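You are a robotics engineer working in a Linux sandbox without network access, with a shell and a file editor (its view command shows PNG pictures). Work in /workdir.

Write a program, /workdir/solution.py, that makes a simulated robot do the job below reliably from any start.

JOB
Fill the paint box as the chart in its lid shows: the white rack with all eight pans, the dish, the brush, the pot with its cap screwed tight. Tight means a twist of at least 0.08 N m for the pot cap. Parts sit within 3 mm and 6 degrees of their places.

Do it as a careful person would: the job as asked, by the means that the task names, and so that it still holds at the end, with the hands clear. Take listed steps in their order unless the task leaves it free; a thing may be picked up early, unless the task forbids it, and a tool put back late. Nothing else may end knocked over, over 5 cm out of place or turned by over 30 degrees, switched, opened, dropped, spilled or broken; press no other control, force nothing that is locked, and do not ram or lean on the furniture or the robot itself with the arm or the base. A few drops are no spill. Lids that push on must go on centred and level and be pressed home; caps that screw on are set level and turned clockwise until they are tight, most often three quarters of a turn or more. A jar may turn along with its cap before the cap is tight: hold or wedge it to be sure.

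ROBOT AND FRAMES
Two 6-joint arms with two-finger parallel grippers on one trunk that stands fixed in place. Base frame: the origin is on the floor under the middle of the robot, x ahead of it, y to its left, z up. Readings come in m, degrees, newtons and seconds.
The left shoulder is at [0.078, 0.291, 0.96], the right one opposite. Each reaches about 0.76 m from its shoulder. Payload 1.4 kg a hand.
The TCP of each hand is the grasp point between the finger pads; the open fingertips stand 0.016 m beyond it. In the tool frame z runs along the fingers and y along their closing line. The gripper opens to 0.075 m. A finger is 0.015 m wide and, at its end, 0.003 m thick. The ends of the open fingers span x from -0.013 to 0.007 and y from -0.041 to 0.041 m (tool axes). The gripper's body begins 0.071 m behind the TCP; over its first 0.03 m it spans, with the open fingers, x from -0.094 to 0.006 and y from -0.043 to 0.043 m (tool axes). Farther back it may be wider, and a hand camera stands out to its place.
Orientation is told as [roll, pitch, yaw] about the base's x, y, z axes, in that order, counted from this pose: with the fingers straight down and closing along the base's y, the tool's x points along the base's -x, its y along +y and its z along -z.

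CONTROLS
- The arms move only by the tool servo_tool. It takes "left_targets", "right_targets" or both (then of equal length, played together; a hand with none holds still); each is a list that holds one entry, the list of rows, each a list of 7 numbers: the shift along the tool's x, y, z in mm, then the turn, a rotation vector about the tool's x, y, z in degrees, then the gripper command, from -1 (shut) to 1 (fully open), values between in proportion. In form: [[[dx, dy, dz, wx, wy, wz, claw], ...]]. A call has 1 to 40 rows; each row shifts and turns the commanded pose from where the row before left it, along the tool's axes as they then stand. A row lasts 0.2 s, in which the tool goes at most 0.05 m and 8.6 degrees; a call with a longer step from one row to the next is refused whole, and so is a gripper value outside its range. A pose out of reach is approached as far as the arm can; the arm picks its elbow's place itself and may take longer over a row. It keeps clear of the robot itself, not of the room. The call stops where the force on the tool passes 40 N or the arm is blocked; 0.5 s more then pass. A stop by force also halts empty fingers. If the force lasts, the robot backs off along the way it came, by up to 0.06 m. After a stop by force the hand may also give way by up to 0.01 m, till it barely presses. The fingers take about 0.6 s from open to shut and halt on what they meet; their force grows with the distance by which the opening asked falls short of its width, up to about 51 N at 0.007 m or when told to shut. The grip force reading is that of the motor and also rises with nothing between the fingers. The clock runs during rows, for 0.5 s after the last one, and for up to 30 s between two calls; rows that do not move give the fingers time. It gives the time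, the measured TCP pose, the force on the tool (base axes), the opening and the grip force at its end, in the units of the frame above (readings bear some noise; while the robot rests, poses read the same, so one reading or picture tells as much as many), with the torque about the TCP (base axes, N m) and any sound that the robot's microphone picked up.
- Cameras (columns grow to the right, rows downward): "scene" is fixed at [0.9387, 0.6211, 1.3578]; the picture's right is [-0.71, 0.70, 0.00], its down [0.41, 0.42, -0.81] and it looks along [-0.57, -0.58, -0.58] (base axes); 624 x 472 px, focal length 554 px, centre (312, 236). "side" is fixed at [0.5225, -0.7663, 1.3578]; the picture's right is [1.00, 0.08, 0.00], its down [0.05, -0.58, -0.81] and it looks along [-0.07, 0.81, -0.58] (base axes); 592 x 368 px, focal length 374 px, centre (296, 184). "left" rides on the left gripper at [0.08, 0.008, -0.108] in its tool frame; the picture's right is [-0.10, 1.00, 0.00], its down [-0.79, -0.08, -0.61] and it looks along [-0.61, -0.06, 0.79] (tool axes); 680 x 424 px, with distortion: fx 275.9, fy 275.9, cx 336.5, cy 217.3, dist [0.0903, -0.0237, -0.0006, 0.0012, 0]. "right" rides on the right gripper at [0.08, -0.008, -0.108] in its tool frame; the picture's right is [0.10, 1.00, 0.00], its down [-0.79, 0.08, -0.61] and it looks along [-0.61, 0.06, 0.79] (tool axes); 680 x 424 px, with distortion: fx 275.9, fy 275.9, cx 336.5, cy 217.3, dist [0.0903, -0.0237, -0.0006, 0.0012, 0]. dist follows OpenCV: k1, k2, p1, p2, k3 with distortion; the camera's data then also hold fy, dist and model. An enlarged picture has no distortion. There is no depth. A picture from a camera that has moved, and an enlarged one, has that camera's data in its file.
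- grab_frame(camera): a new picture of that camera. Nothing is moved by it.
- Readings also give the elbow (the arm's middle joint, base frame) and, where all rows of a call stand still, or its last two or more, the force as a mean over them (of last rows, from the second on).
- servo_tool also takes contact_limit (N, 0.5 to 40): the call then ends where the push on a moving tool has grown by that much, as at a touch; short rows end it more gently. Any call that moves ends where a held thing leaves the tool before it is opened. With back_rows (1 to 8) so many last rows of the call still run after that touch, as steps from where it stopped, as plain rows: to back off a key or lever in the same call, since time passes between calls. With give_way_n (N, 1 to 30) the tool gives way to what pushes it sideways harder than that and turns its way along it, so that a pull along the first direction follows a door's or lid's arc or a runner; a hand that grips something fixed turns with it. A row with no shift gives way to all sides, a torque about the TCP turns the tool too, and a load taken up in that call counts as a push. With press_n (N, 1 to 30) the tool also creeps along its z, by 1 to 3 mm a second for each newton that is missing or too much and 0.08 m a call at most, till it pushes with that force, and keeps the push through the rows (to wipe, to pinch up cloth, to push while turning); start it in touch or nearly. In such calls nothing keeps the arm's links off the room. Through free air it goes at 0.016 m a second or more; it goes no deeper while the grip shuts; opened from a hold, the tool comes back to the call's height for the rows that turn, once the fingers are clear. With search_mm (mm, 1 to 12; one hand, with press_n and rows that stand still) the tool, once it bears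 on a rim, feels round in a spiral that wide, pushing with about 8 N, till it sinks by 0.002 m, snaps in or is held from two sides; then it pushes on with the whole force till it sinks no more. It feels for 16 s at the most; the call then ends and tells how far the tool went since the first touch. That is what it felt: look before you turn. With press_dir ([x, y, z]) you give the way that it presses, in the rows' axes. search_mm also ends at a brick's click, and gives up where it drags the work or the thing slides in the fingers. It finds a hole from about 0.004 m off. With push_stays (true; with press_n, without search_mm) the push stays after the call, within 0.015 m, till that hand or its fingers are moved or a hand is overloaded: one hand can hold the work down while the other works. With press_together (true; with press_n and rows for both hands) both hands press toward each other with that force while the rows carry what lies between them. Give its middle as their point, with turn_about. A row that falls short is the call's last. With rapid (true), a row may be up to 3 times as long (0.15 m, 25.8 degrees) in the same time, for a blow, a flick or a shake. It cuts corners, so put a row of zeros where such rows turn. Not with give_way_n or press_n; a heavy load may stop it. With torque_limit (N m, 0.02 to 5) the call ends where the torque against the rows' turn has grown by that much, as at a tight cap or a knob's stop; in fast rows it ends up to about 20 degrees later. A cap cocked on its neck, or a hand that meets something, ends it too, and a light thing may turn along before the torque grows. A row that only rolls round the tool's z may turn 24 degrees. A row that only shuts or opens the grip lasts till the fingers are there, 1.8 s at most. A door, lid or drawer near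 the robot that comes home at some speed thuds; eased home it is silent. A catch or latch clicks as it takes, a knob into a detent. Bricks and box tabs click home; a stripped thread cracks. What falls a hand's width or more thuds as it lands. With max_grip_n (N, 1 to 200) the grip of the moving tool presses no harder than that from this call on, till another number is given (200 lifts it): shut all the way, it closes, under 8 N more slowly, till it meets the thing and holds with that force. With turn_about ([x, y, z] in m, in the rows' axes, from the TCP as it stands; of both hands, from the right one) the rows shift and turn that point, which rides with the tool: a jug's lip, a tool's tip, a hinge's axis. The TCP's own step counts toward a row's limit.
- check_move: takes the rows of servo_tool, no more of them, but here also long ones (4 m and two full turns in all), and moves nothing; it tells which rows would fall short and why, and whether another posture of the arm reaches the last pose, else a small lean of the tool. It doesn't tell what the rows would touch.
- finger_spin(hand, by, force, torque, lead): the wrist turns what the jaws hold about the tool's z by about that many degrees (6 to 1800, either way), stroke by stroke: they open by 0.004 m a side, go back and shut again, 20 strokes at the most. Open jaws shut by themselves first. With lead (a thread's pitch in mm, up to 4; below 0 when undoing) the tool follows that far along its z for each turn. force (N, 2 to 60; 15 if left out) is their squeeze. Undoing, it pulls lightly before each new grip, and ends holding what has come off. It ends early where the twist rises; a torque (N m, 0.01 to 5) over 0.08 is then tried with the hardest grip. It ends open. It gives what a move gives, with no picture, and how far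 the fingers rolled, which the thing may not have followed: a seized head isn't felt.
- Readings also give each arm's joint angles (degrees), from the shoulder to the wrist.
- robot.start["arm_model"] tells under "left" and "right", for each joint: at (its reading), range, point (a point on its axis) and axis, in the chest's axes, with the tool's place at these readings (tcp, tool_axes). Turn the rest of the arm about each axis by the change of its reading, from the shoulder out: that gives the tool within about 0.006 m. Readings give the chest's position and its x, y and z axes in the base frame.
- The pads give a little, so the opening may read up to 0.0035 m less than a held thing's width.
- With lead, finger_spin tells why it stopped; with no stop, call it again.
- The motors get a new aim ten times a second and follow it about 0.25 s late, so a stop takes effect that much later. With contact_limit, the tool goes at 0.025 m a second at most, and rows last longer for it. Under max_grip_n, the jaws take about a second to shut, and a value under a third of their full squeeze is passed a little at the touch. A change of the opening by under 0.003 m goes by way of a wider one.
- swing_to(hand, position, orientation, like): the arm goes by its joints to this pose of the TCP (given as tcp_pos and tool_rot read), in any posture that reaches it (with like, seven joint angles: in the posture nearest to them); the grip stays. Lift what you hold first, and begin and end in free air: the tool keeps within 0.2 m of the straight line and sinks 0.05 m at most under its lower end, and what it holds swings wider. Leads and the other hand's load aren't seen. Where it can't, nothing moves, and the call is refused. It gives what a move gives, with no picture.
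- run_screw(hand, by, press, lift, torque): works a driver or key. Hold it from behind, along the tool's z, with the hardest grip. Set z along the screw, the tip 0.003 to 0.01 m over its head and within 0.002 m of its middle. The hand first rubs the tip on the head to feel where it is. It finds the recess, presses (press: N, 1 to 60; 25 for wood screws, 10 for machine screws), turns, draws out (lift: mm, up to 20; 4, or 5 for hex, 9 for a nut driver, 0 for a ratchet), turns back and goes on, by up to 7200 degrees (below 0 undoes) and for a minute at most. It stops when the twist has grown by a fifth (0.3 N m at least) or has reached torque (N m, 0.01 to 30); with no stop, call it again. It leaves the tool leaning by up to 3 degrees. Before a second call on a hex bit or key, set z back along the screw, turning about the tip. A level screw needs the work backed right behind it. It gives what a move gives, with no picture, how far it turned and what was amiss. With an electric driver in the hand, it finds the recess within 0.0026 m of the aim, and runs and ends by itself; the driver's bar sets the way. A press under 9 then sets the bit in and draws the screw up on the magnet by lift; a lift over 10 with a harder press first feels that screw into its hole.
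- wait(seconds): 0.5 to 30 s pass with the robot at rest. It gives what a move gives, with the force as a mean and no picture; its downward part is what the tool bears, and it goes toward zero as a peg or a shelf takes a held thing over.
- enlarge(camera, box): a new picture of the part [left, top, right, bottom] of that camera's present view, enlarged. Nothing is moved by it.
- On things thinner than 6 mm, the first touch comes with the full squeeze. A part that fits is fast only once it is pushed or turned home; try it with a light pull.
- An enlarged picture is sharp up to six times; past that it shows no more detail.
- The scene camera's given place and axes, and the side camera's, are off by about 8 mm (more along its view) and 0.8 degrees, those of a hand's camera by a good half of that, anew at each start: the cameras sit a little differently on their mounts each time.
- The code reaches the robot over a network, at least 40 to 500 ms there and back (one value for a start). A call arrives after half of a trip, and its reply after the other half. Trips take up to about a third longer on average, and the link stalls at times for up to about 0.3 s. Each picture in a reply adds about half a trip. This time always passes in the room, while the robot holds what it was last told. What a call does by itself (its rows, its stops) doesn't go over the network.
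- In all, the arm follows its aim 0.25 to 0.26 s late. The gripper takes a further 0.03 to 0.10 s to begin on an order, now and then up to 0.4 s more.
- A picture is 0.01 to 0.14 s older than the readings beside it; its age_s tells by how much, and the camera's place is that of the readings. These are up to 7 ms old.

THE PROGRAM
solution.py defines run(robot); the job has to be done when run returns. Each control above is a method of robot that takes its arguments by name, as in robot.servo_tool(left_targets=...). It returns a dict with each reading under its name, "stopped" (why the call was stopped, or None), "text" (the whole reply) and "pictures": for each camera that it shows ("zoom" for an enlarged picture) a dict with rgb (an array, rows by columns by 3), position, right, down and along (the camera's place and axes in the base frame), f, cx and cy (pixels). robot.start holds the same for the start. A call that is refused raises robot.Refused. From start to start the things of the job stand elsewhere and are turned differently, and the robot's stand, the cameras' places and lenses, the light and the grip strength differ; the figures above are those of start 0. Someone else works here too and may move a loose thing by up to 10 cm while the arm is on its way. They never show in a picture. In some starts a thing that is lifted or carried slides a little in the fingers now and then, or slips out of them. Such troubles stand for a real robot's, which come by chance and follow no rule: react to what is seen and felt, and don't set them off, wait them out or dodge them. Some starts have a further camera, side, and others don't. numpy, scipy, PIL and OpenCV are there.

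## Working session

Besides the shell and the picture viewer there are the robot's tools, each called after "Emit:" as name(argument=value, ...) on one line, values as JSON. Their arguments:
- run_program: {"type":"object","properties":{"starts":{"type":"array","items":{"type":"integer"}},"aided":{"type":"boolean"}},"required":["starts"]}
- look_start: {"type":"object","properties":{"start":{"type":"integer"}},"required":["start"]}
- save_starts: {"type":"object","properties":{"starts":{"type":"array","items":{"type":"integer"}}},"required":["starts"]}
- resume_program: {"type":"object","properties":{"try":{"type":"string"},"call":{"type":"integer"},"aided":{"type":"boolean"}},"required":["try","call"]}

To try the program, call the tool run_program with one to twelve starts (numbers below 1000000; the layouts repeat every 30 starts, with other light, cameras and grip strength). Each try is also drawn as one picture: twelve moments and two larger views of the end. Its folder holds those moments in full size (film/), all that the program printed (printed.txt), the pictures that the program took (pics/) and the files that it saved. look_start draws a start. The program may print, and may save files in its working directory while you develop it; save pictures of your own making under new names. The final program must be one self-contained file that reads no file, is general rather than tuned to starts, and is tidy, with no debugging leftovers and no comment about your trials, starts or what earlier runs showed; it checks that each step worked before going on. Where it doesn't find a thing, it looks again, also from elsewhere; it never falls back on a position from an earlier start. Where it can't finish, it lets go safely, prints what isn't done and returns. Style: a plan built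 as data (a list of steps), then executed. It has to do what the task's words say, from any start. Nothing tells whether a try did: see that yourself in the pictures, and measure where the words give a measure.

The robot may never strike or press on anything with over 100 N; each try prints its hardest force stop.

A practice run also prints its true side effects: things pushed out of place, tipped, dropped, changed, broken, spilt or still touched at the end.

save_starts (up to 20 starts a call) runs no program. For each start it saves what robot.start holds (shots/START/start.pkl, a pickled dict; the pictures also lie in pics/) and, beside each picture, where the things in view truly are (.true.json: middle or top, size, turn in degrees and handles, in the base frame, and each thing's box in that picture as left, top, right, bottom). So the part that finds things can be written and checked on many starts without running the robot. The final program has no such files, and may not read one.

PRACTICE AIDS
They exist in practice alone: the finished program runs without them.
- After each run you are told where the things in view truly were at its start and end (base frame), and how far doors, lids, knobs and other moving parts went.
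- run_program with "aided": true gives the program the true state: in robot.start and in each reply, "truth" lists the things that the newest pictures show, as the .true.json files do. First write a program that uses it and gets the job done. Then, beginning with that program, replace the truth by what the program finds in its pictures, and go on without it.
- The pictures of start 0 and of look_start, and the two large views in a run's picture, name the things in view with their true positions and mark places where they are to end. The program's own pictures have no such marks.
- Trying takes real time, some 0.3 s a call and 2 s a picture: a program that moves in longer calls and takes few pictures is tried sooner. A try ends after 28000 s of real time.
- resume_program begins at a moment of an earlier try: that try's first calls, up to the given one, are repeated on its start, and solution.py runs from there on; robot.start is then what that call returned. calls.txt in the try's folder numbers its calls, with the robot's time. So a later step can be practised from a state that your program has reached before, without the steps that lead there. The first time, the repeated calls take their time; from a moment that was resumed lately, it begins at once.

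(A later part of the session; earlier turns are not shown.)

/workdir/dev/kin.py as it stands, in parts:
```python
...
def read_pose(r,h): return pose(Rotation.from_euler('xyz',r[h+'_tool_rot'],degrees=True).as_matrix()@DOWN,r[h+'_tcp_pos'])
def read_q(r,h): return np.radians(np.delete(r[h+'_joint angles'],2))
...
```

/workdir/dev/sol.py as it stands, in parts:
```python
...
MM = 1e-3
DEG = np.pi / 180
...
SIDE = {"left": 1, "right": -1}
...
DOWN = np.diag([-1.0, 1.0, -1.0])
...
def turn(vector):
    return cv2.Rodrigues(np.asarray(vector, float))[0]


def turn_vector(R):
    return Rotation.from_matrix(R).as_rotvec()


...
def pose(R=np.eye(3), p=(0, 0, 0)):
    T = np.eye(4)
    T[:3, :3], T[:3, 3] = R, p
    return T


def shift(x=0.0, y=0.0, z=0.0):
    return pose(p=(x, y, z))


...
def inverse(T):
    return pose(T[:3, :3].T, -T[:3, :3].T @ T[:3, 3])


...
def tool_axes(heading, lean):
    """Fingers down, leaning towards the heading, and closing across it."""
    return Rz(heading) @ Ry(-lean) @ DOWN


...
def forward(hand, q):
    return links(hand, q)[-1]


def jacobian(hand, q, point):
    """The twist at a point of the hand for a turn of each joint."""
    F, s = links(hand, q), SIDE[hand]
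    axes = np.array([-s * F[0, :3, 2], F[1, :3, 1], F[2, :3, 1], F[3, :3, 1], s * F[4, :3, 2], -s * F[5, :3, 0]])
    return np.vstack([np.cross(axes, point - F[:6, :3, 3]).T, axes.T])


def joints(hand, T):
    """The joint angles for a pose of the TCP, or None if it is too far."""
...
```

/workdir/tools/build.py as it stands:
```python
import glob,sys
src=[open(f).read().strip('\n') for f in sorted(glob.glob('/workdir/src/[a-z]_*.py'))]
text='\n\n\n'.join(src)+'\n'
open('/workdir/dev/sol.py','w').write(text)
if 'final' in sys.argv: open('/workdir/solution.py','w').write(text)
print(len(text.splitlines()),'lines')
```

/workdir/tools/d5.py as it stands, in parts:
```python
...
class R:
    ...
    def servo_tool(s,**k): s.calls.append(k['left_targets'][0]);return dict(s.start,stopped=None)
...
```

```bash
cd /workdir && cat dev/h.py dev/kin.py tools/mont.py tools/summ2.py tools/reach.py tools/c1.py tools/c3.py; ls runs shots/0 shots/0/pics
```

```text
import sys,pickle,time
from kin import *
class Dev:
    def __init__(s,robot):
        s.robot=robot; s.r=robot.start; s.log=[]; s.pics=[]
        s.cmd={h:read_pose(s.r,h) for h in SIDE}; s.claw={h:1. for h in SIDE}
        s.truth={t['name']:t for t in robot.start.get('truth',[])}
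    def call(s,name,**k):
        r=getattr(s.robot,name)(**k)
        if 'left_tcp_pos' in r: s.r=r
        for t in r.get('truth',[]): s.truth[t['name']]=t
        s.log.append((name,k,{a:b for a,b in r.items() if a not in('pictures','text')},{h:c.copy() for h,c in s.cmd.items()}))
        return r
    def rows(s,A,B,claw,step=.03,ang=6):
        D=inv(A)@B; w=lg(D[:3,:3])
        n=max(1,int(np.ceil(max(np.linalg.norm(D[:3,3])/step,np.degrees(np.linalg.norm(w))/ang))))
        out=[];P=A
        for i in range(1,n+1):
            Q=A@pose(rv(w*i/n),D[:3,3]*i/n);d=inv(P)@Q;P=Q
            out.append([*map(float,d[:3,3]*1e3),*map(float,np.degrees(lg(d[:3,:3]))),float(claw)])
        return out
    def go(s,h,Ts,claw=None,step=.03,ang=6,still=0,**k):
        if claw is not None: s.claw[h]=claw
        if not isinstance(Ts,list): Ts=[Ts]
        rows=[];A=s.cmd[h]
        for T in Ts: rows+=s.rows(A,T,s.claw[h],step,ang);A=T
        rows+=[[0,0,0,0,0,0,float(s.claw[h])]]*still
        s.cmd[h]=A.copy()
        for i in range(0,len(rows),40):
            r=s.call('servo_tool',**{h+'_targets':[rows[i:i+40]]},**k)
            if r['stopped']: print('STOP',r['stopped']);break
        return r
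    def now(s,h): return read_pose(s.r,h)
    def err(s,h,T=None):
        T=s.cmd[h] if T is None else T;N=s.now(h)
        return np.r_[(N[:3,3]-T[:3,3])*1e3,np.degrees(lg(N[:3,:3]@T[:3,:3].T))]
    def show(s,h,tag='',T=None):
        print(tag,'t',s.r['clock'],'err',s.err(h,T).round(1),'q',np.delete(s.r[h+'_joint angles'],2),'F',s.r[h+'_wrist_force'],'w',s.r[h+'_width'],s.r[h+'_grip_force'])
    def pic(s,cam,box=None,tag=''):
        r=s.call('grab_frame',camera=cam) if box is None else s.call('enlarge',camera=cam,box=[int(b) for b in box])
        p=dict(list(r['pictures'].values())[0]);p.update(cam=cam,tag=tag,box=box,read={k:v for k,v in s.r.items() if k not in('pictures','text','truth','arm_model')},truth=dict(s.truth),cmd={h:c.copy() for h,c in s.cmd.items()})
        s.pics.append(p);return p
    def save(s):
        pickle.dump((s.log,s.pics),open('log.pkl','wb'))
def proj(p,X):
    X=np.atleast_2d(X)-p['position'];z=X@p['along']
    return np.c_[p['f']*(X@p['right'])/z+p['cx'],p['f']*(X@p['down'])/z+p['cy']]
def boxfor(p,t,pad=.012,asp=None):
    s=np.array(t['size'])/2+pad
    C=np.array([[a,b,c] for a in(-1,1) for b in(-1,1) for c in(-1,1)])*s@Rz(np.radians(t['yaw'])).T+t['centre']
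    u=proj(p,C);lo,hi=u.min(0),u.max(0);H,W=p['rgb'].shape[:2]
    c=(lo+hi)/2;k=max((hi-lo)[0]/W,(hi-lo)[1]/H,1/6);k=min(k,1);e=np.array([W,H])*k/2
    c=np.clip(c,e,[W,H]-e)
    return [*(c-e),*(c+e)]
def moveq(d,h,T,claw=None,**k):
    a,b=ik(h,d.cmd[h]),ik(h,T)
    assert margin(b)>1,(h,T)
    n=max(1,int(np.ceil(np.abs(b-a).max()/np.radians(4))))
    r=d.go(h,[fk(h,a+(b-a)*i/n) for i in range(1,n+1)],claw,step=.045,ang=8,**k)
    for key in r:
        if 'reach' in key or 'short' in key: print(key,r[key]); d.cmd[h]=d.now(h)
    return r
import numpy as np
from scipy.spatial.transform import Rotation
np.set_printoptions(precision=4,suppress=True,linewidth=170)
DOWN=np.diag([-1.,1,-1])
SIDE={'left':1,'right':-1}
LIM=np.radians([[-148,173],[-88,118],[2,175],[-88,88],[2,178],[-118,118]])
def rv(v): return Rotation.from_rotvec(v).as_matrix()
def lg(R): return Rotation.from_matrix(R).as_rotvec()
def Rx(a): c,s=np.cos(a),np.sin(a); return np.array([[1,0,0],[0,c,-s],[0,s,c]])
def Ry(a): c,s=np.cos(a),np.sin(a); return np.array([[c,0,s],[0,1,0],[-s,0,c]])
def Rz(a): c,s=np.cos(a),np.sin(a); return np.array([[c,-s,0],[s,c,0],[0,0,1]])
def pose(R=None,p=(0,0,0)):
    T=np.eye(4)
    if R is not None: T[:3,:3]=R
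    T[:3,3]=p
    return T
def inv(T): return pose(T[:3,:3].T,-T[:3,:3].T@T[:3,3])
def read_pose(r,h): return pose(Rotation.from_euler('xyz',r[h+'_tool_rot'],degrees=True).as_matrix()@DOWN,r[h+'_tcp_pos'])
def read_q(r,h): return np.radians(np.delete(r[h+'_joint angles'],2))
def chain(h,q):
    s=SIDE[h]
    F=[pose(Rz(-s*q[0]),(0.06,0.3*s,0.96))]
    F.append(F[-1]@pose(Ry(q[1]),(0.02,0,0)))
    F.append(F[-1]@pose(Ry(q[2]-np.pi/2),(0,0,0.264)))
    F.append(F[-1]@pose(Ry(q[3]),(0.245,0,0.06)))
    F.append(F[-1]@pose(Rz(s*(q[4]-np.pi/2)),(0.074,0,0)))
    F.append(F[-1]@pose(Rx(-s*q[5])))
    F.append(F[-1]@pose(Ry(np.pi/2),(0.1663,0,-0.044)))
    return F
def fk(h,q): return chain(h,q)[-1]
def ik(h,T):
    s=SIDE[h]
    R=T[:3,:3]@Ry(-np.pi/2)
    c=T[:3,3]-R@[0.1663,0,-0.044]-[0.06,0.3*s,0.96]
    az=np.arctan2(c[1],c[0])
    R=Rz(-az)@R
    x=R[:,0]
    yaw=np.arcsin(np.clip(x[1],-1,1)); pitch=np.arctan2(-x[2],x[0])
    M=Rz(-yaw)@Ry(-pitch)@R
    roll=np.arctan2(M[2,1],M[1,1])
    u=np.hypot(c[0],c[1])-0.02-0.074*np.cos(pitch); w=c[2]+0.074*np.sin(pitch)
    l1,l2,b=0.264,np.hypot(.245,.06),np.arctan2(.245,.06)
    ce=(u*u+w*w-l1*l1-l2*l2)/(2*l1*l2)
    if abs(ce)>1: return None
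    e=np.arccos(ce)
    q2=np.arctan2(u,w)-np.arctan2(l2*np.sin(e),l1+l2*np.cos(e))
    q3=e-b+np.pi/2
    return np.array([-s*az,q2,q3,pitch-q2-q3+np.pi/2,np.pi/2+s*yaw,-s*roll])
def margin(q): return -1 if q is None else np.degrees(min((q-LIM[:,0]).min(),(LIM[:,1]-q).min()))
def tool(p,az=0,lean=0,side=0):
    return pose(Rz(np.radians(az))@Ry(-np.radians(lean))@Rx(np.radians(side))@DOWN,p)
if __name__=='__main__':
    import pickle
    for s in range(6):
        d=pickle.load(open(f'/workdir/shots/{s}/start.pkl','rb'))
        for h in SIDE:
            T=read_pose(d,h);q=read_q(d,h);E=inv(T)@fk(h,q)
            print(h,E[:3,3]*1e3,np.degrees(lg(E[:3,:3])),np.degrees(ik(h,T)-q))
    for az in (0,45,90,110):
      print('az',az,[ (lean,round(max([x for x in np.arange(.3,.9,.005) if margin(ik('right',tool((x,-.3,.775),az,lean)))>2] or [0]),3)) for lean in (0,10,20,30,40,50)])
    for side in (-10,-20,-30,-40,-50,-60):
      print('side',side,[ (az,round(max([x for x in np.arange(.3,.9,.005) if margin(ik('right',tool((x,-.3,.775),az,0,side)))>2] or [0]),3)) for az in (90,110)])
import cv2,sys,numpy as np
def mont(files,out,cols=3,w=None):
    ims=[cv2.imread(f) if isinstance(f,str) else f for f in files]
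    if w: ims=[cv2.resize(i,(w,int(i.shape[0]*w/i.shape[1])),interpolation=cv2.INTER_AREA if w<i.shape[1] else cv2.INTER_CUBIC) for i in ims]
    H=max(i.shape[0] for i in ims);W=max(i.shape[1] for i in ims)
    rows=(len(ims)+cols-1)//cols
    M=np.zeros((rows*H,cols*W,3),np.uint8)
    for k,i in enumerate(ims):
        M[k//cols*H:k//cols*H+i.shape[0],k%cols*W:k%cols*W+i.shape[1]]=i
    cv2.imwrite(out,M)
if __name__=='__main__':
    mont(sys.argv[4:],sys.argv[1],int(sys.argv[2]),int(sys.argv[3]) or None)
import json,glob,pickle,sys,numpy as np
def truth(s):
    th={}
    for f in glob.glob(f'shots/{s}/pics/*.true.json'):
        for t in json.load(open(f))['things']: th[t['name']]=t
    return th
if __name__=='__main__':
  names=set()
  for s in range(20):
    th=truth(s); names|=set(th)
    d=pickle.load(open(f'shots/{s}/start.pkl','rb'))
    o=f'{s:2d} {len(d["pictures"])} '
    for n in ['paint box','pan rack','mixing dish','paint brush','water pot','pot cap']:
        t=th.get(n)
        o+= f"{n.split()[1]} {t['centre'][0]:.2f},{t['centre'][1]:5.2f},{t['yaw']:4.0f} | " if t else 'none |'
    P=np.array([t['centre'] for n,t in th.items() if 'paint pan' in n])
    print(o,len(P),P.min(0)[:2],P.max(0)[:2], th['paint box']['foot_top_z'], 'mind',min(np.linalg.norm(a-b) for i,a in enumerate(P) for b in P[:i]).round(3))
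  print(names)
import sys,time; sys.path.insert(0,'dev');sys.path.insert(0,'tools')
from sol import *
from summ2 import truth
NAME={'paint box':'box','pan rack':'rack','mixing dish':'dish','paint brush':'brush','water pot':'pot','pot cap':'cap'}
SH=dict(box=box_shape(),rack=rack_shape(),dish=dish_shape(),brush=brush_shape(),pot=pot_shape(),cap=cap_shape(),pan=pan_shape('red'),lid=lid_shape())
def tp(t): return on_table(*t['centre'][:2],(t['yaw']+90)*DEG)
for st in range(20):
    th=truth(st);P={}
    for n,t in th.items():
        if n in NAME: P[NAME[n]]=(NAME[n],tp(t))
        elif 'paint pan' in n: P[n.split()[0]]=('pan',tp(t))
    B=P['box'][1];R=P['rack'][1]
    if R[0,0]<0: R=R@pose(Rz(np.pi))
    P['lid']=('lid',B)
    tgt={k:B@shift(v[0]*MM,v[1]*MM,(.016 if k=='brush' else .0078)) for k,v in POCKETS.items()};tgt['cap']=tgt['pot']@shift(z=.024)
    for c,y in zip(PAINTS,WELLS): tgt[c]=R@shift(0,y*MM,.003)
    out=''
    for n in [*PAINTS,'rack','dish','brush','pot','cap']:
        if n not in P: out+=f' {n}:missing';continue
        kn,T=P[n];k=KINDS[kn];obs=[(SH[a],b) for m,(a,b) in P.items() if m!=n and not(n in('rack','dish','brush','pot','cap') and a=='pan')]
        picks={};places={}
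        for i,(grip,lean,G) in enumerate(grasps(k)):
            for h in SIDE:
                for D,W,w in ((picks,T,grip.width+2*grip.gap),(places,tgt[n],grip.width)):
                    for S in k.turns[::2 if n=='cap' else 1]:
                        q=joints(h,W@S@G)
                        if room(q)>3 and room(joints(h,shift(z=.02)@W@S@G))>1 and clearance(body_points(h,q,w*MM),obs)>-.0005: D[h,i]=(abs(lean),grip);break
        both=[(picks[x][0],x[0]) for x in picks if x in places]
        if both:
            l,h=min(both)
            if l>25*DEG: out+=f' {n}:{h[0]}{l/DEG:.0f}'
        else: out+=f' {n}:STAGE' if picks and places else f' {n}:NOPICK{T[:2,3].round(2)}' if places else f' {n}:NOPLACE'
    print(st,out,flush=True)
import sys,pickle,time,json; sys.path.insert(0,'dev');sys.path.insert(0,'tools')
from geo import *
from mont import mont
GG=json.load(open('dev/G.json'))
for n,ks in dict(box=['h','floor','rh','dh','ph','bh','ch'],rack=['floor','h','kh'],pan=['h','ph'],dish=['floor','h'],pot=['h','top'],cap=['h']).items():
    for k in ks: GG[n][k]+=.8
G.update(GG)
L,M=pickle.load(open('view/mount.pkl','rb'))
def sol(L,w):
    w=w*500
    return [([(x,s*(w+y),z) for z,x0,x1,y0,y1 in L[k:k+2] for x in(x0,x1) for y in(y0,y1)],'finger') for s in(-1,1) for k in range(len(L)-1)]
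L2=L.copy();L2[:,4]+=1.5;L2[3:,4]+=4;L2=np.vstack([L2,[-70,-96,6.5,2,30]])
H=Shape(sol(L2,.075)+BODY,5)
S={n:shape(n) for n in STEP}
PAN={c:shape('pan',c) for c in 'yellow orange red pink purple blue green black'.split()}
st=int(sys.argv[1]);run=f'007_start{st}'
log,P=pickle.load(open(f'runs/{run}/log.pkl','rb'));truth=P[-1]['truth'];items=[]
for nm,t in truth.items():
    if nm in NAME: items.append((S[NAME[nm]],tpose(t)))
    if 'paint pan' in nm: items.append((PAN[nm.split()[0]],tpose(t)))
lid=(S['lid'],tpose(truth['paint box']))
out=[];ims=[]
for j,p in enumerate(P):
    if p['tag']!='cal': continue
    h=p['cam'];v=View(p);Tr=read_pose(p['read'],h);v0=[q for q in P if q['cam']==h and q['tag']=='fingers'][1];C=inv(M[run,h])@inv(read_pose(v0['read'],h))@View(v0).T
    v.T=Tr@C;T0=v.T.copy()
    def outlines(gap): 
        hand=(H,v.T@inv(C));O=[(Outline(v,s,T,[i for i in items if i[1] is not T]+[lid,hand],400,gap),T) for s,T in items]
        return [(o,T) for o,T in O if len(o.local)>8]
    for span,step,blur in ((8,1,2.2),(1.5,.375,1.)):
        O=outlines(2)
        if not O: break
        X=np.vstack([apply(T,o.local) for o,T in O]);nr=np.vstack([o.normal for o,T in O]);ax=np.vstack([o.axis for o,T in O]);wt=np.concatenate([o.weight for o,T in O])
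        k=np.random.default_rng(0).permutation(len(X))[:300];X,nr,ax,wt=X[k],nr[k],ax[k],wt[k]
        g=np.radians(np.arange(-span,span+.01,step));W=np.stack(np.meshgrid(g,g,g[::2]*.75),-1).reshape(-1,3);Rs=Rotation.from_rotvec(W).as_matrix()
        Pc=(X-v.T[:3,3])@v.T[:3,:3];Q=np.einsum('nij,mi->nmj',Rs,Pc);uv=v.f*Q[...,:2]/np.maximum(Q[...,2:],1e-3)+v.c;e=nr*(1+1.2*blur)
        sc=(np.clip(((v.sample(uv+e,blur)-v.sample(uv-e,blur))*ax).sum(2),-.15,.5)*v.inside(uv))@wt/wt.sum()*2
        v.T=v.T@pose(Rs[sc.argmax()])
    if not O: continue
    info0=np.diag(1/sigma(15,15,6,6)**2)
    for stage,reach in enumerate((12,10,7,5,3,3)):
        if stage%2==0: O=outlines(1.5)
        ms=[o.match(T,reach) for o,T in O]
        for it in range(4):
            A=np.zeros((6,6));b=np.zeros(6);num=den=0;fits=[]
            for (o,T),(q,s) in zip(O,ms):
                r=((q-v.project(apply(T,o.local)))*o.normal).sum(1);J=-o.jacobian(T,v.T[:3,3]);c=max(.8,reach*(.6,.45,.3,.25)[it]);w=o.weight*s/(1+(r/c)**2)**2
                w=w*min(1,25/max(w.sum(),1e-9))/.5**2;A+=J.T@(J*w[:,None]);b+=J.T@(w*r);num+=(o.weight*s*np.exp(-.5*(r/1.3)**2)).sum();den+=o.weight.sum()
                f=Fit();f.count=1;f.T=T;f.outline=o;f.r=r;f.strength=s;fits.append(f)
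            v.T=nudge(v.T,np.linalg.solve(A+info0,b-info0@offset(v.T,T0)))
    sd=np.sqrt(np.diag(np.linalg.inv(A+info0)))*[1e3,1e3,1e3,57,57,57]
    out.append(dict(st=st,h=h,j=j,T=v.T.copy(),T0=T0,C=C,info=A,quality=num/max(den,1e-9),read=p['read'],cmd=p['cmd'][h],sd=sd))
    if st==3: print(h,j,round(num/max(den,1e-9),2),(offset(v.T,T0)*[1e3,1e3,1e3,57.3,57.3,57.3]).round(1),sd.round(1))
    if j in (5,8,36,40): ims.append(draw(v,fits,1,False))
pickle.dump(out,open(f'view/cal{st}.pkl','wb'))
if st==3: mont(ims,'view/a.png',2)
import sys,pickle; sys.path.insert(0,'dev')
from geo import *
D=pickle.load(open('view/calD.pkl','rb'))
U=np.array([1e3,1e3,1e3,57.3,57.3,57.3])
sk=lambda v:np.array([[0,-v[2],v[1]],[v[2],0,-v[0]],[-v[1],v[0],0]])
def link(o,k):
    F=chain(o['h'],o['q'])[k];R=F[:3,:3];p=o['T'][:3,3]
    return np.block([[R,-sk(p-F[:3,3])@R],[0*R,R]])/U
def wrenchflex(o,k):
    F=chain(o['h'],o['q']);R=F[k][:3,:3]
    masses=[(1,apply(F[1],np.array([0,0,.13])),1.0),(2,apply(F[2],np.array([.12,0,.05])),.8),(3,apply(F[3],np.array([.06,0,.04])),.45),(4,apply(F[4],np.array([.04,0,0])),.4),(5,apply(F[6],np.array([-.035,0,-.085])),.7)]
    t=R.T@sum(np.cross(c-F[k][:3,3],[0,0,-9.81*m]) for j,c,m in masses if j>=k)
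    return link(o,k)[:,3:]*t
def cols(o):
    J=o['J']/57.3;q=o['q']
    c=dict(off=(J,[2]*6),flex=(J*o['tau'],[.01,.3,.3,.6,1,1]),back=(J*np.tanh(o['lag']/.002),[.3]*6),lag=(J*o['lag']*57.3,[.3]*6),mount=(o['Jm']/U,[1,1,2,.2,.2,.2]),base=(o['Jb']/U,[3,3,3,1,1,1]),baseT=((o['Jb']/U)[:,:3],[5]*3),baseR=((o['Jb']/U)[:,3:],[1]*3),scale=(J*(q-np.radians([0,30,80,60,90,0])),[1]*6))
    for k in (1,2,3,4): c['h%d'%k]=(np.hstack([J*np.sin(k*q),J*np.cos(k*q)]),[.5]*12)
    c['linkT']=(np.hstack([link(o,k)[:,:3] for k in range(6)]),[1.5]*18);c['linkR']=(np.hstack([link(o,k)[:,3:] for k in range(6)]),[.5]*18)
    c['wf']=(np.hstack([wrenchflex(o,k) for k in range(6)]),[.3]*9+[1]*9)
    return c
for o in D:o['c']=cols(o)
def fit(parts,show=False):
    R=[];per=[];ev=0
    for st in (3,4,11,15):
      for h in SIDE:
        os=[o for o in D if o['st']==st and o['h']==h]
        AA=[np.hstack([o['c'][k][0] for k in parts]) for o in os];s=np.concatenate([os[0]['c'][k][1] for k in parts]);H=np.diag(1/s**2);g=0
        Ws=[np.linalg.inv(np.linalg.inv(o['info'])+np.diag((np.array([.5,.5,.5,.12,.12,.12])/U)**2)) for o in os]
        for o,A,W in zip(os,AA,Ws): H=H+A.T@W@A;g=g+A.T@W@o['e']
        x=np.linalg.solve(H,g)
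        r=[(o['e']-A@np.linalg.solve(H-A.T@W@A,g-A.T@W@o['e']))*U for o,A,W in zip(os,AA,Ws)];R+=r;per.append(np.sqrt(np.mean(np.square(r)[:,:3])))
        if show:
            i=0;t=''
            for k in parts: n=len(os[0]['c'][k][1]);t+=' | '+k+' '+' '.join('%5.2f'%v for v in x[i:i+n]);i+=n
            print(st,h[0],t)
    print(parts,np.std(R,0).round(2),np.round(per,1))
if __name__=='__main__':
  B=['off','mount','back']
  for p in ([],['baseT'],['baseR'],['base'],['base','flex'],['base','wf'],['base','h1'],['base','h2'],['base','h3'],['base','h4'],['base','linkT'],['base','linkR'],['base','linkR','flex'],['base','linkR','linkT','flex'],['base','linkR','linkT','flex','h1'],['base','linkR','linkT','flex','h2'],['base','linkR','linkT','flex','h3'],['base','linkR','linkT','flex','h4'],['base','linkR','linkT','wf'],['base','linkR','linkT','flex','lag']): fit(B+p)
runs:
002_start3
003_start3
004_start11
004_start15
004_start2
004_start3
004_start4
005_start4
006_start0
007_start11
007_start15
007_start3
007_start4
008_start11
008_start3
009_start3

shots/0:
pics
start.pkl

shots/0/pics:
000_left.json
000_left.png
000_left.true.json
000_right.json
000_right.png
000_right.true.json
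000_scene.json
000_scene.png
000_scene.true.json
000_side.json
000_side.png
000_side.true.json
```

View /workdir/start0/pics/000_scene.png

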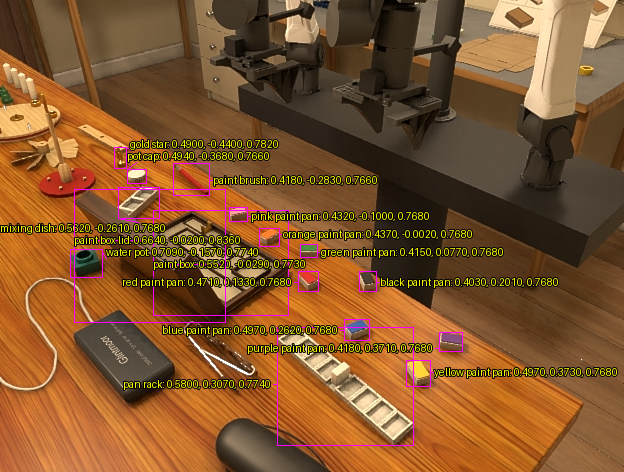

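View /workdir/start0/pics/000_side.png

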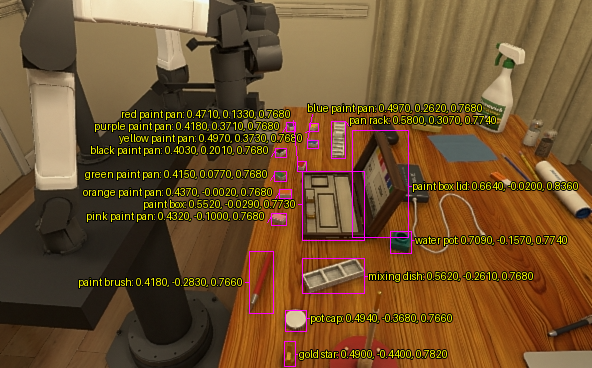

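```bash
cd /workdir && ls runs/007_start3/pics | head -8; ls runs/007_start3/pics | wc -l; ls runs/005_start4/pics | grep png | tr '\n' ' '; cat shots/0/pics/000_scene.true.json | head -c 1500; python - <<'E'
import pickle
log,P=pickle.load(open('runs/005_start4/log.pkl','rb'))
print([(i,p['cam'],p['tag']) for i,p in enumerate(P)])
log,P=pickle.load(open('runs/006_start0/log.pkl','rb'))
print([(i,p['cam'],p['tag']) for i,p in enumerate(P)])
print(P[0].keys())
E
```

```text
000_left.json
000_left.png
000_right.json
000_right.png
000_scene.json
000_scene.png
000_side.json
000_side.png
128
000_left.png 000_right.png 000_scene.png 000_side.png 005_right.png 006_zoom.png 008_right.png 009_zoom.png 012_right.png 013_zoom.png 015_right.png 017_zoom.png 019_right.png 020_zoom.png 022_right.png 024_zoom.png 027_zoom.png 030_zoom.png 033_zoom.png 035_zoom.png 038_zoom.png 040_zoom.png 041_zoom.png 044_zoom.png 045_zoom.png 048_zoom.png 049_zoom.png 052_zoom.png 053_zoom.png 057_left.png 058_zoom.png 060_left.png 062_zoom.png 064_left.png 065_zoom.png 069_left.png 070_zoom.png 073_left.png 074_zoom.png {"time_s": 0.0, "things": [{"name": "paint box", "centre": [0.552, -0.029, 0.773], "size": [0.25, 0.136, 0.026], "yaw": -86.0, "tilt": 0, "foot_top_z": [0.76, 0.786], "box": [153, 210, 288, 315]}, {"name": "pan rack", "centre": [0.58, 0.307, 0.774], "size": [0.222, 0.036, 0.028], "yaw": 87.0, "tilt": 0, "foot_top_z": [0.76, 0.788], "box": [277, 327, 413, 445]}, {"name": "yellow paint pan", "centre": [0.497, 0.373, 0.768], "size": [0.019, 0.03, 0.016], "yaw": 154.0, "tilt": 0, "foot_top_z": [0.76, 0.775], "box": [406, 360, 430, 386]}, {"name": "orange paint pan", "centre": [0.437, -0.002, 0.768], "size": [0.019, 0.03, 0.016], "yaw": -87.0, "tilt": 0, "foot_top_z": [0.76, 0.775], "box":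 [259, 228, 279, 246]}, {"name": "red paint pan", "centre": [0.471, 0.133, 0.768], "size": [0.019, 0.03, 0.016], "yaw": 168.0, "tilt": 0, "foot_top_z": [0.76, 0.775], "box": [298, 271, 318, 291]}, {"name": "pink paint pan", "centre": [0.432, -0.1, 0.768], "size": [0.019, 0.03, 0.016], "yaw": -112.0, "tilt": 0, "foot_top_z": [0.76, 0.775], "box": [229, 207, 247, 221]}, {"name": "purple paint pan", "centre": [0.418, 0.371, 0.768], "size": [0.019, 0.03, 0.016], "yaw": -148.0, "tilt": 0, "foot_top_z": [0.76, 0.775], "box": [439, 332, 462, 351]}, {"name": "blue paint pan", "centre": [0.497, 0.262, 0.768], "size": [0.019, 0.03, 0.016], "yaw": 74.0, "tilt": 0, "foot_top_z": [0.76, 0.775], "box": [344, 319, 369, 340]}, {"name": "green paint pan", "centre": [0.415, 0.077, 0.768], "size": [0.019, 0.03, 0.0[(0, 'right', 'full'), (1, 'right', 'clip'), (2, 'right', 'full'), (3, 'right', 'clip'), (4, 'right', 'full'), (5, 'right', 'potp'), (6, 'right', 'full'), (7, 'right', 'pot'), (8, 'right', 'full'), (9, 'right', 'cap'), (10, 'right', 'full'), (11, 'right', 'dish'), (12, 'right', 'fingers'), (13, 'right', 'fingers'), (14, 'right', 'fingers'), (15, 'right', 'fingers'), (16, 'right', 'fingers'), (17, 'scene', 'hand'), (18, 'side', 'hand'), (19, 'scene', 'hand'), (20, 'side', 'hand'), (21, 'scene', 'hand'), (22, 'side', 'hand'), (23, 'scene', 'hand'), (24, 'side', 'hand'), (25, 'left', 'full'), (26, 'left', 'rack'), (27, 'left', 'full'), (28, 'left', 'rack'), (29, 'left', 'full'), (30, 'left', 'rack'), (31, 'left', 'full'), (32, 'left', 'rack'), (33, 'left', 'full'), (34, 'left', 'pan')]
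[(0, 'side', 'hand'), (1, 'side', 'tip'), (2, 'side', 'hand'), (3, 'side', 'tip'), (4, 'side', 'hand'), (5, 'side', 'tip'), (6, 'side', 'hand'), (7, 'side', 'tip'), (8, 'side', 'hand'), (9, 'side', 'tip'), (10, 'side', 'hand'), (11, 'side', 'tip'), (12, 'right', 'fingers'), (13, 'right', 'fingers'), (14, 'right', 'fingers'), (15, 'right', 'fingers'), (16, 'right', 'fingers')]
dict_keys(['position', 'right', 'down', 'along', 'f', 'cx', 'cy', 'age_s', 'rgb', 'cam', 'tag', 'box', 'read', 'truth', 'cmd'])
```

```bash
cd /workdir && python tools/mont.py view/a.png 2 680 runs/005_start4/pics/005_right.png runs/005_start4/pics/012_right.png runs/005_start4/pics/057_left.png runs/005_start4/pics/058_zoom.png runs/005_start4/pics/013_zoom.png runs/005_start4/pics/017_zoom.png
```

```text
(no output)
```

View /workdir/view/a.png

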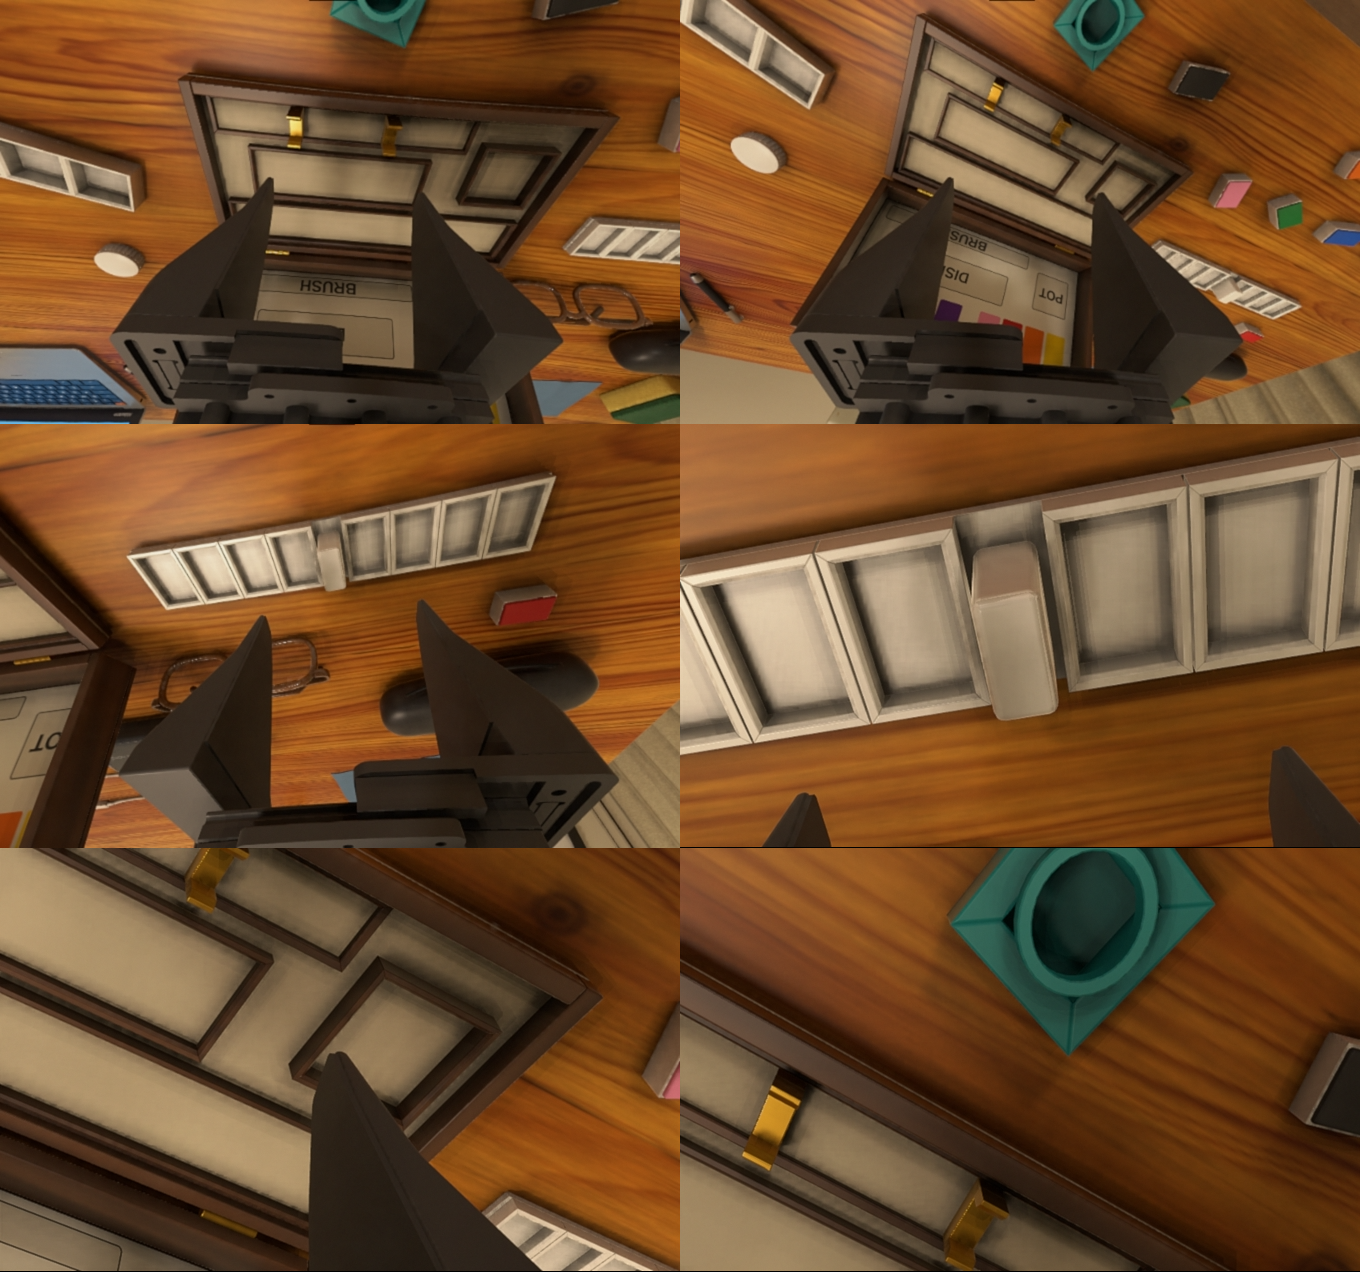

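```bash
cd /workdir && cat > tools/k2.py <<'E'
import sys,pickle; sys.path.insert(0,'dev')
import numpy as np, kin
from sol import *
np.set_printoptions(precision=3,suppress=True,linewidth=170)
for st in (3,4,11,15):
  log,P=pickle.load(open(f'runs/007_start{st}/log.pkl','rb'))
  for h in SIDE:
    L=[];Tq=[];Q=[]
    for name,k,r,cmd in log:
        if name!='servo_tool' or h+'_targets' not in k: continue
        q=kin.read_q(r,h);c=joints(h,cmd[h])
        if c is None: continue
        J=jacobian(h,q,forward(h,q)[:3,3])
        L.append(c-q);Tq.append(-J.T@np.r_[r[h+'_wrist_force'],r[h+'_torque']]);Q.append(q)
    L=np.array(L);Tq=np.array(Tq)
    print(st,h,len(L),'K',np.array([np.polyfit(L[:,j],Tq[:,j],1)[0] for j in range(6)]),'tau sd',Tq.std(0),'corr',np.array([np.corrcoef(L[:,j],Tq[:,j])[0,1] for j in range(6)]))
  p=[x for x in P if x['tag']=='fingers'];
print([(k,p[0][k],p[1][k]) for k in ('right','along','position','f','cx','cy','box')])
print(log[3][2].keys())
E
python tools/k2.py; cat solution.py; cat runs/009_start3/calls.txt | head -5
```

```text
3 left 33 K [ 43.28  -18.894  80.684  -1.845   0.156   4.48 ] tau sd [0.333 0.586 1.085 0.824 0.125 0.12 ] corr [ 0.632 -0.452  0.642 -0.018  0.013  0.243]
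3 right 33 K [ 39.691 -16.067  74.081 -21.864   2.575   5.706] tau sd [0.333 0.418 1.067 0.834 0.13  0.122] corr [ 0.548 -0.617  0.726 -0.28   0.203  0.401]
4 left 33 K [ 21.653 -20.471  62.756 -12.8     1.343   5.297] tau sd [0.276 0.459 1.05  0.812 0.122 0.122] corr [ 0.443 -0.61   0.661 -0.172  0.093  0.369]
4 right 33 K [ 25.103 -14.451  63.958  13.004  -0.755   3.696] tau sd [0.264 0.488 1.081 0.837 0.109 0.088] corr [ 0.473 -0.43   0.574  0.148 -0.059  0.283]
11 left 33 K [ 33.108 -16.628  46.879 -24.347   0.075   3.77 ] tau sd [0.282 0.492 1.098 0.898 0.099 0.107] corr [ 0.501 -0.574  0.646 -0.296  0.006  0.313]
11 right 33 K [ 17.504 -16.58   63.583 -14.38    3.617   4.05 ] tau sd [0.252 0.357 0.992 0.704 0.119 0.101] corr [ 0.359 -0.629  0.71  -0.247  0.295  0.307]
15 left 33 K [ 35.35  -18.044  58.213 -55.16    1.843   5.78 ] tau sd [0.3   0.51  1.032 0.769 0.122 0.123] corr [ 0.652 -0.55   0.75  -0.862  0.163  0.351]
15 right 33 K [  5.599 -19.516  31.659 -13.217   0.176   7.76 ] tau sd [0.205 0.391 0.987 0.75  0.064 0.092] corr [ 0.094 -0.699  0.335 -0.198  0.026  0.576]
[('right', array([0.096, 0.995, 0.006]), array([0.096, 0.995, 0.007])), ('along', array([ 0.739, -0.067, -0.671]), array([ 0.74 , -0.067, -0.669])), ('position', array([0.299, 0.218, 0.966]), array([0.299, 0.218, 0.966])), ('f', 557.9, 557.9), ('cx', 334.0, 334.0), ('cy', 186.7, 186.7), ('box', [170, 124, 510, 336], [170, 124, 510, 336])]
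dict_keys(['stopped', '2.02 times; it has an f, cx and cy of its own', 'truth'])
import sys; sys.path.insert(0,'/workdir/dev')
from h import *
from geo import *
def run(robot):
    d=Dev(robot);out=[]
    def step(h,qs,tag):
        r=d.go(h,[fk(h,q) for q in qs],step=.045,ang=8);out.append((tag,h,qs[-1].copy(),read_q(r,h),ik(h,read_pose(r,h)),r[h+'_wrist_force'],r['clock'],read_pose(r,h),r[h+'_torque']))
    h='left';T=tool((.45,.25,.85),0,8);moveq(d,h,T,still=1);q=ik(h,T);E=np.eye(6)
    for wig in (0,.45,1.):
      for j,pre,dq in ((0,.6,.04),(1,1.6,.04),(2,-1.2,-.05),(3,1.2,.08),(4,1.2,.1),(5,1.2,.15)):
        if wig and j>3: continue
        q=q+np.radians(pre)*E[j];step(h,[q],'pre')
        for i in range(16):
            q=q+np.radians(dq)*E[j];w=np.radians(wig)*E[5]
            step(h,[q+w,q-w,q] if wig==1 else [q+w*(-1)**i],'j%d w%.2f'%(j,wig))
      q=ik(h,T);moveq(d,h,T,still=1)
    pickle.dump(out,open('out.pkl','wb'))
1 3.0 s servo_tool
2 3.9 s servo_tool
3 5.0 s servo_tool
4 5.8 s servo_tool
5 6.7 s servo_tool
```

```bash
cd /workdir && cat > tools/k3.py <<'E'
import sys,pickle; sys.path.insert(0,'dev')
import numpy as np, kin
from sol import *
np.set_printoptions(precision=3,suppress=True,linewidth=170)
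out=pickle.load(open('runs/009_start3/out.pkl','rb'))
L=np.array([o[2]-o[4] for o in out]);T=np.array([-jacobian('left',o[4],o[7][:3,3]).T@np.r_[o[5],o[8]] for o in out])
A=np.c_[L,np.ones(len(L))];x=np.linalg.lstsq(A,T,rcond=None)[0];print(x.T);print((T-A@x).std(0),T.std(0),L.std(0)/DEG)
log,P=pickle.load(open(f'runs/007_start3/log.pkl','rb'))
np.set_printoptions(precision=6)
for p in P[:6]+P[-3:]:
    h=p['cam'];T=kin.read_pose(p['read'],h);C=inverse(T)@pose(np.c_[p['right'],p['down'],p['along']],p['position']);print(h,p['tag'],C[:3,3],C[:3,2],C[:3,0],p['f'],p['cx'],p['cy'],p['rgb'].shape)
print(P[0]['read'])
E
python tools/k3.py
```

```text
[[ -0.618   0.725  -1.51   -3.696  -1.297   0.382   0.042]
 [ -7.628   5.098  42.484  26.093  -1.346   5.718  -0.084]
 [-38.208 -21.044  78.884  40.852   5.332  10.411  -0.127]
 [-32.918 -23.044  49.573  23.742   6.129   5.852  -0.066]
 [  0.465  -0.332  -0.254   2.337   2.645  -0.247  -0.016]
 [ -3.014   0.968  -0.621  -0.269  -0.739   3.952   0.017]]
[0.199 0.275 0.513 0.349 0.084 0.034] [0.201 0.311 0.654 0.478 0.088 0.038] [0.16  0.545 0.291 0.401 0.277 0.239]
left fingers [ 0.07931   0.007435 -0.107978] [-0.610047 -0.061464  0.790028] [-0.098377  0.995221  0.001388] 557.9 334.0 186.7 (423, 680, 3)
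left fingers [ 0.079237  0.007434 -0.108035] [-0.609146 -0.061761  0.790668] [-0.098529  0.995223  0.00179 ] 557.9 334.0 186.7 (423, 680, 3)
left fingers [ 0.079296  0.007147 -0.107924] [-0.610128 -0.061087  0.789915] [-0.098727  0.99513   0.00077 ] 557.9 334.0 186.7 (423, 680, 3)
left fingers [ 0.079065  0.007546 -0.108089] [-0.610457 -0.061388  0.789771] [-0.098659  0.995032  0.001165] 557.9 334.0 186.7 (423, 680, 3)
left cal [ 0.078859  0.007539 -0.108031] [-0.610294 -0.060836  0.789828] [-0.097804  0.99521   0.001161] 275.9 336.5 217.3 (424, 680, 3)
left cal [ 0.079124  0.007026 -0.108324] [-0.609119 -0.061034  0.790625] [-0.097389  0.995243  0.001858] 275.9 336.5 217.3 (424, 680, 3)
right cal [ 0.080117 -0.008199 -0.107881] [-0.609611  0.057971  0.790508] [0.096486 0.995407 0.001362] 275.9 336.5 217.3 (424, 680, 3)
right cal [ 0.08034  -0.006999 -0.108009] [-0.608514  0.05995   0.791253] [ 0.097598  0.995241 -0.00033 ] 275.9 336.5 217.3 (424, 680, 3)
right cal [ 0.080369 -0.008246 -0.108103] [-0.61048   0.058736  0.789832] [0.097751 0.995234 0.001536] 275.9 336.5 217.3 (424, 680, 3)
{'stopped': None, 'clock': 9.3, 'left_tcp_pos': [0.4476, 0.1658, 0.8727], 'left_tool_rot': [-0.3, -9.6, 0.0], 'left_wrist_force': [-4.0, 1.5, -0.1], 'left_mean force': [-2.88, 1.33, -0.35], 'left_torque': [-0.02, 0.0, -0.02], 'left_width': 0.0, 'left_grip_force': 41.8, 'left_joint angles': [18.3, 34.1, 0.0, 83.9, 52.8, 92.7, 18.0], 'left_elbow': [0.2216, 0.2464, 1.177], 'right_tcp_pos': [0.2501, -0.4191, 0.9799], 'right_tool_rot': [-0.3, 0.6, -24.9], 'right_wrist_force': [2.6, 0.0, 0.3], 'right_mean force': [1.8, -0.5, 0.65], 'right_torque': [0.02, 0.03, -0.05], 'right_width': 0.0752, 'right_grip_force': 0.1, 'right_joint angles': [-30.6, -0.4, 0.0, 105.1, 75.9, 90.4, -5.7], 'right_elbow':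 [0.0777, -0.307, 1.2233], "left joints allow a turn about the tool's z of": [140.0, -100.0], 'chest position': [-0.0, 0.0001, 0.9599], 'chest axes': [[1.0, 0.0, 0.0], [0.0, 1.0, 0.0], [0.0, 0.0, 1.0]]}
```

```bash
cd /workdir && cat > solution.py <<'E'
import sys,pickle; sys.path.insert(0,'/workdir/dev')
from sol import *
np.set_printoptions(precision=2,suppress=True,linewidth=170)
def rp(r,h): return pose(Rotation.from_euler('xyz',r[h+'_tool_rot'],degrees=True).as_matrix()@DOWN,r[h+'_tcp_pos'])
class A:
    def __init__(s,robot,h): s.robot=robot;s.h=h;s.aim=rp(robot.start,h);s.q=joints(h,s.aim);s.claw=1.
    def send(s,aims,**k):
        rows=[]
        for q in aims:
            step=inverse(s.aim)@forward(s.h,q);row=np.r_[(step[:3,3]/MM).round(1),(turn_vector(step[:3,:3])/DEG).round(2)]
            s.aim=s.aim@pose(turn(row[3:]*DEG),row[:3]*MM);rows.append([*map(float,row),s.claw])
        s.r=s.robot.servo_tool(**{s.h+'_targets':[rows]},**k);s.q=joints(s.h,rp(s.r,s.h));return s.r
    def swing(s,T):
        rot=Rotation.from_matrix(T[:3,:3]@DOWN).as_euler('xyz',degrees=True).round(1);p=T[:3,3].round(4)
        s.r=s.robot.swing_to(hand=s.h,position=list(map(float,p)),orientation=list(map(float,rot)));s.aim=rp({s.h+'_tool_rot':rot,s.h+'_tcp_pos':p},s.h);s.q=joints(s.h,rp(s.r,s.h))
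    def go(s,q):
        a=joints(s.h,s.aim);n=int(np.abs(q-a).max()/DEG/4)+1;s.send([a+(q-a)*(i+1)/n for i in range(n)])
    def dither(s,q):
        D=np.array([.28,.95,.6,.55,.6,.45])*DEG
        s.send([q+D*a for a in (2,2,-1.7,-1.7,1.4,1.4,-1.2,-1.2,1,1,-.8,.6,0)]);return (s.q-q)/DEG
K=np.array([0,0,0,0,0,.65])*DEG
def run(robot):
    out=[];rng=np.random.default_rng(1)
    for h in SIDE:
        a=A(robot,h);T=pose(tool_axes(0,(10 if h=='left' else 30)*DEG),(.45 if h=='left' else .52,.25*SIDE[h],.87));q=joints(h,T)
        a.go(q);print(h,'sag from start',a.dither(q))
        a.swing(shift(z=.01)@T);print('swing lag',(a.q-joints(h,a.aim))/DEG,a.r['clock'],a.r['stopped'],[k for k in a.r if not k.startswith(('left_','right_'))]);a.go(q);print('sag after swing',a.dither(q))
        D=np.array([.28,.95,.6,.55,.6,.45])*DEG
        for i in range(60):
            q0=a.q.copy();s=np.where(rng.random(6)<.7,np.sign(q-q0),-np.sign(q-q0));amp=s*(D*rng.uniform(.4,1.4,6)+rng.uniform(0,.5,6)*DEG*[.5,.5,.5,1,1,1])*(rng.random(6)<.65)
            dq=np.sign(amp)*np.maximum(np.abs(amp)-D*.85,0)
            a.send([q0+amp+K,q0+amp-K,q0+amp+K,q0+dq-K,q0+dq]);q1=a.q.copy()
            q2=None
            if i%6==0: a.send([q0+dq]*6);q2=a.q.copy()
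            out.append((h,amp,q1-q0,None if q2 is None else q2-q1))
    pickle.dump(out,open('out.pkl','wb'))
E
python tools/build.py
```

```text
398 lines
```

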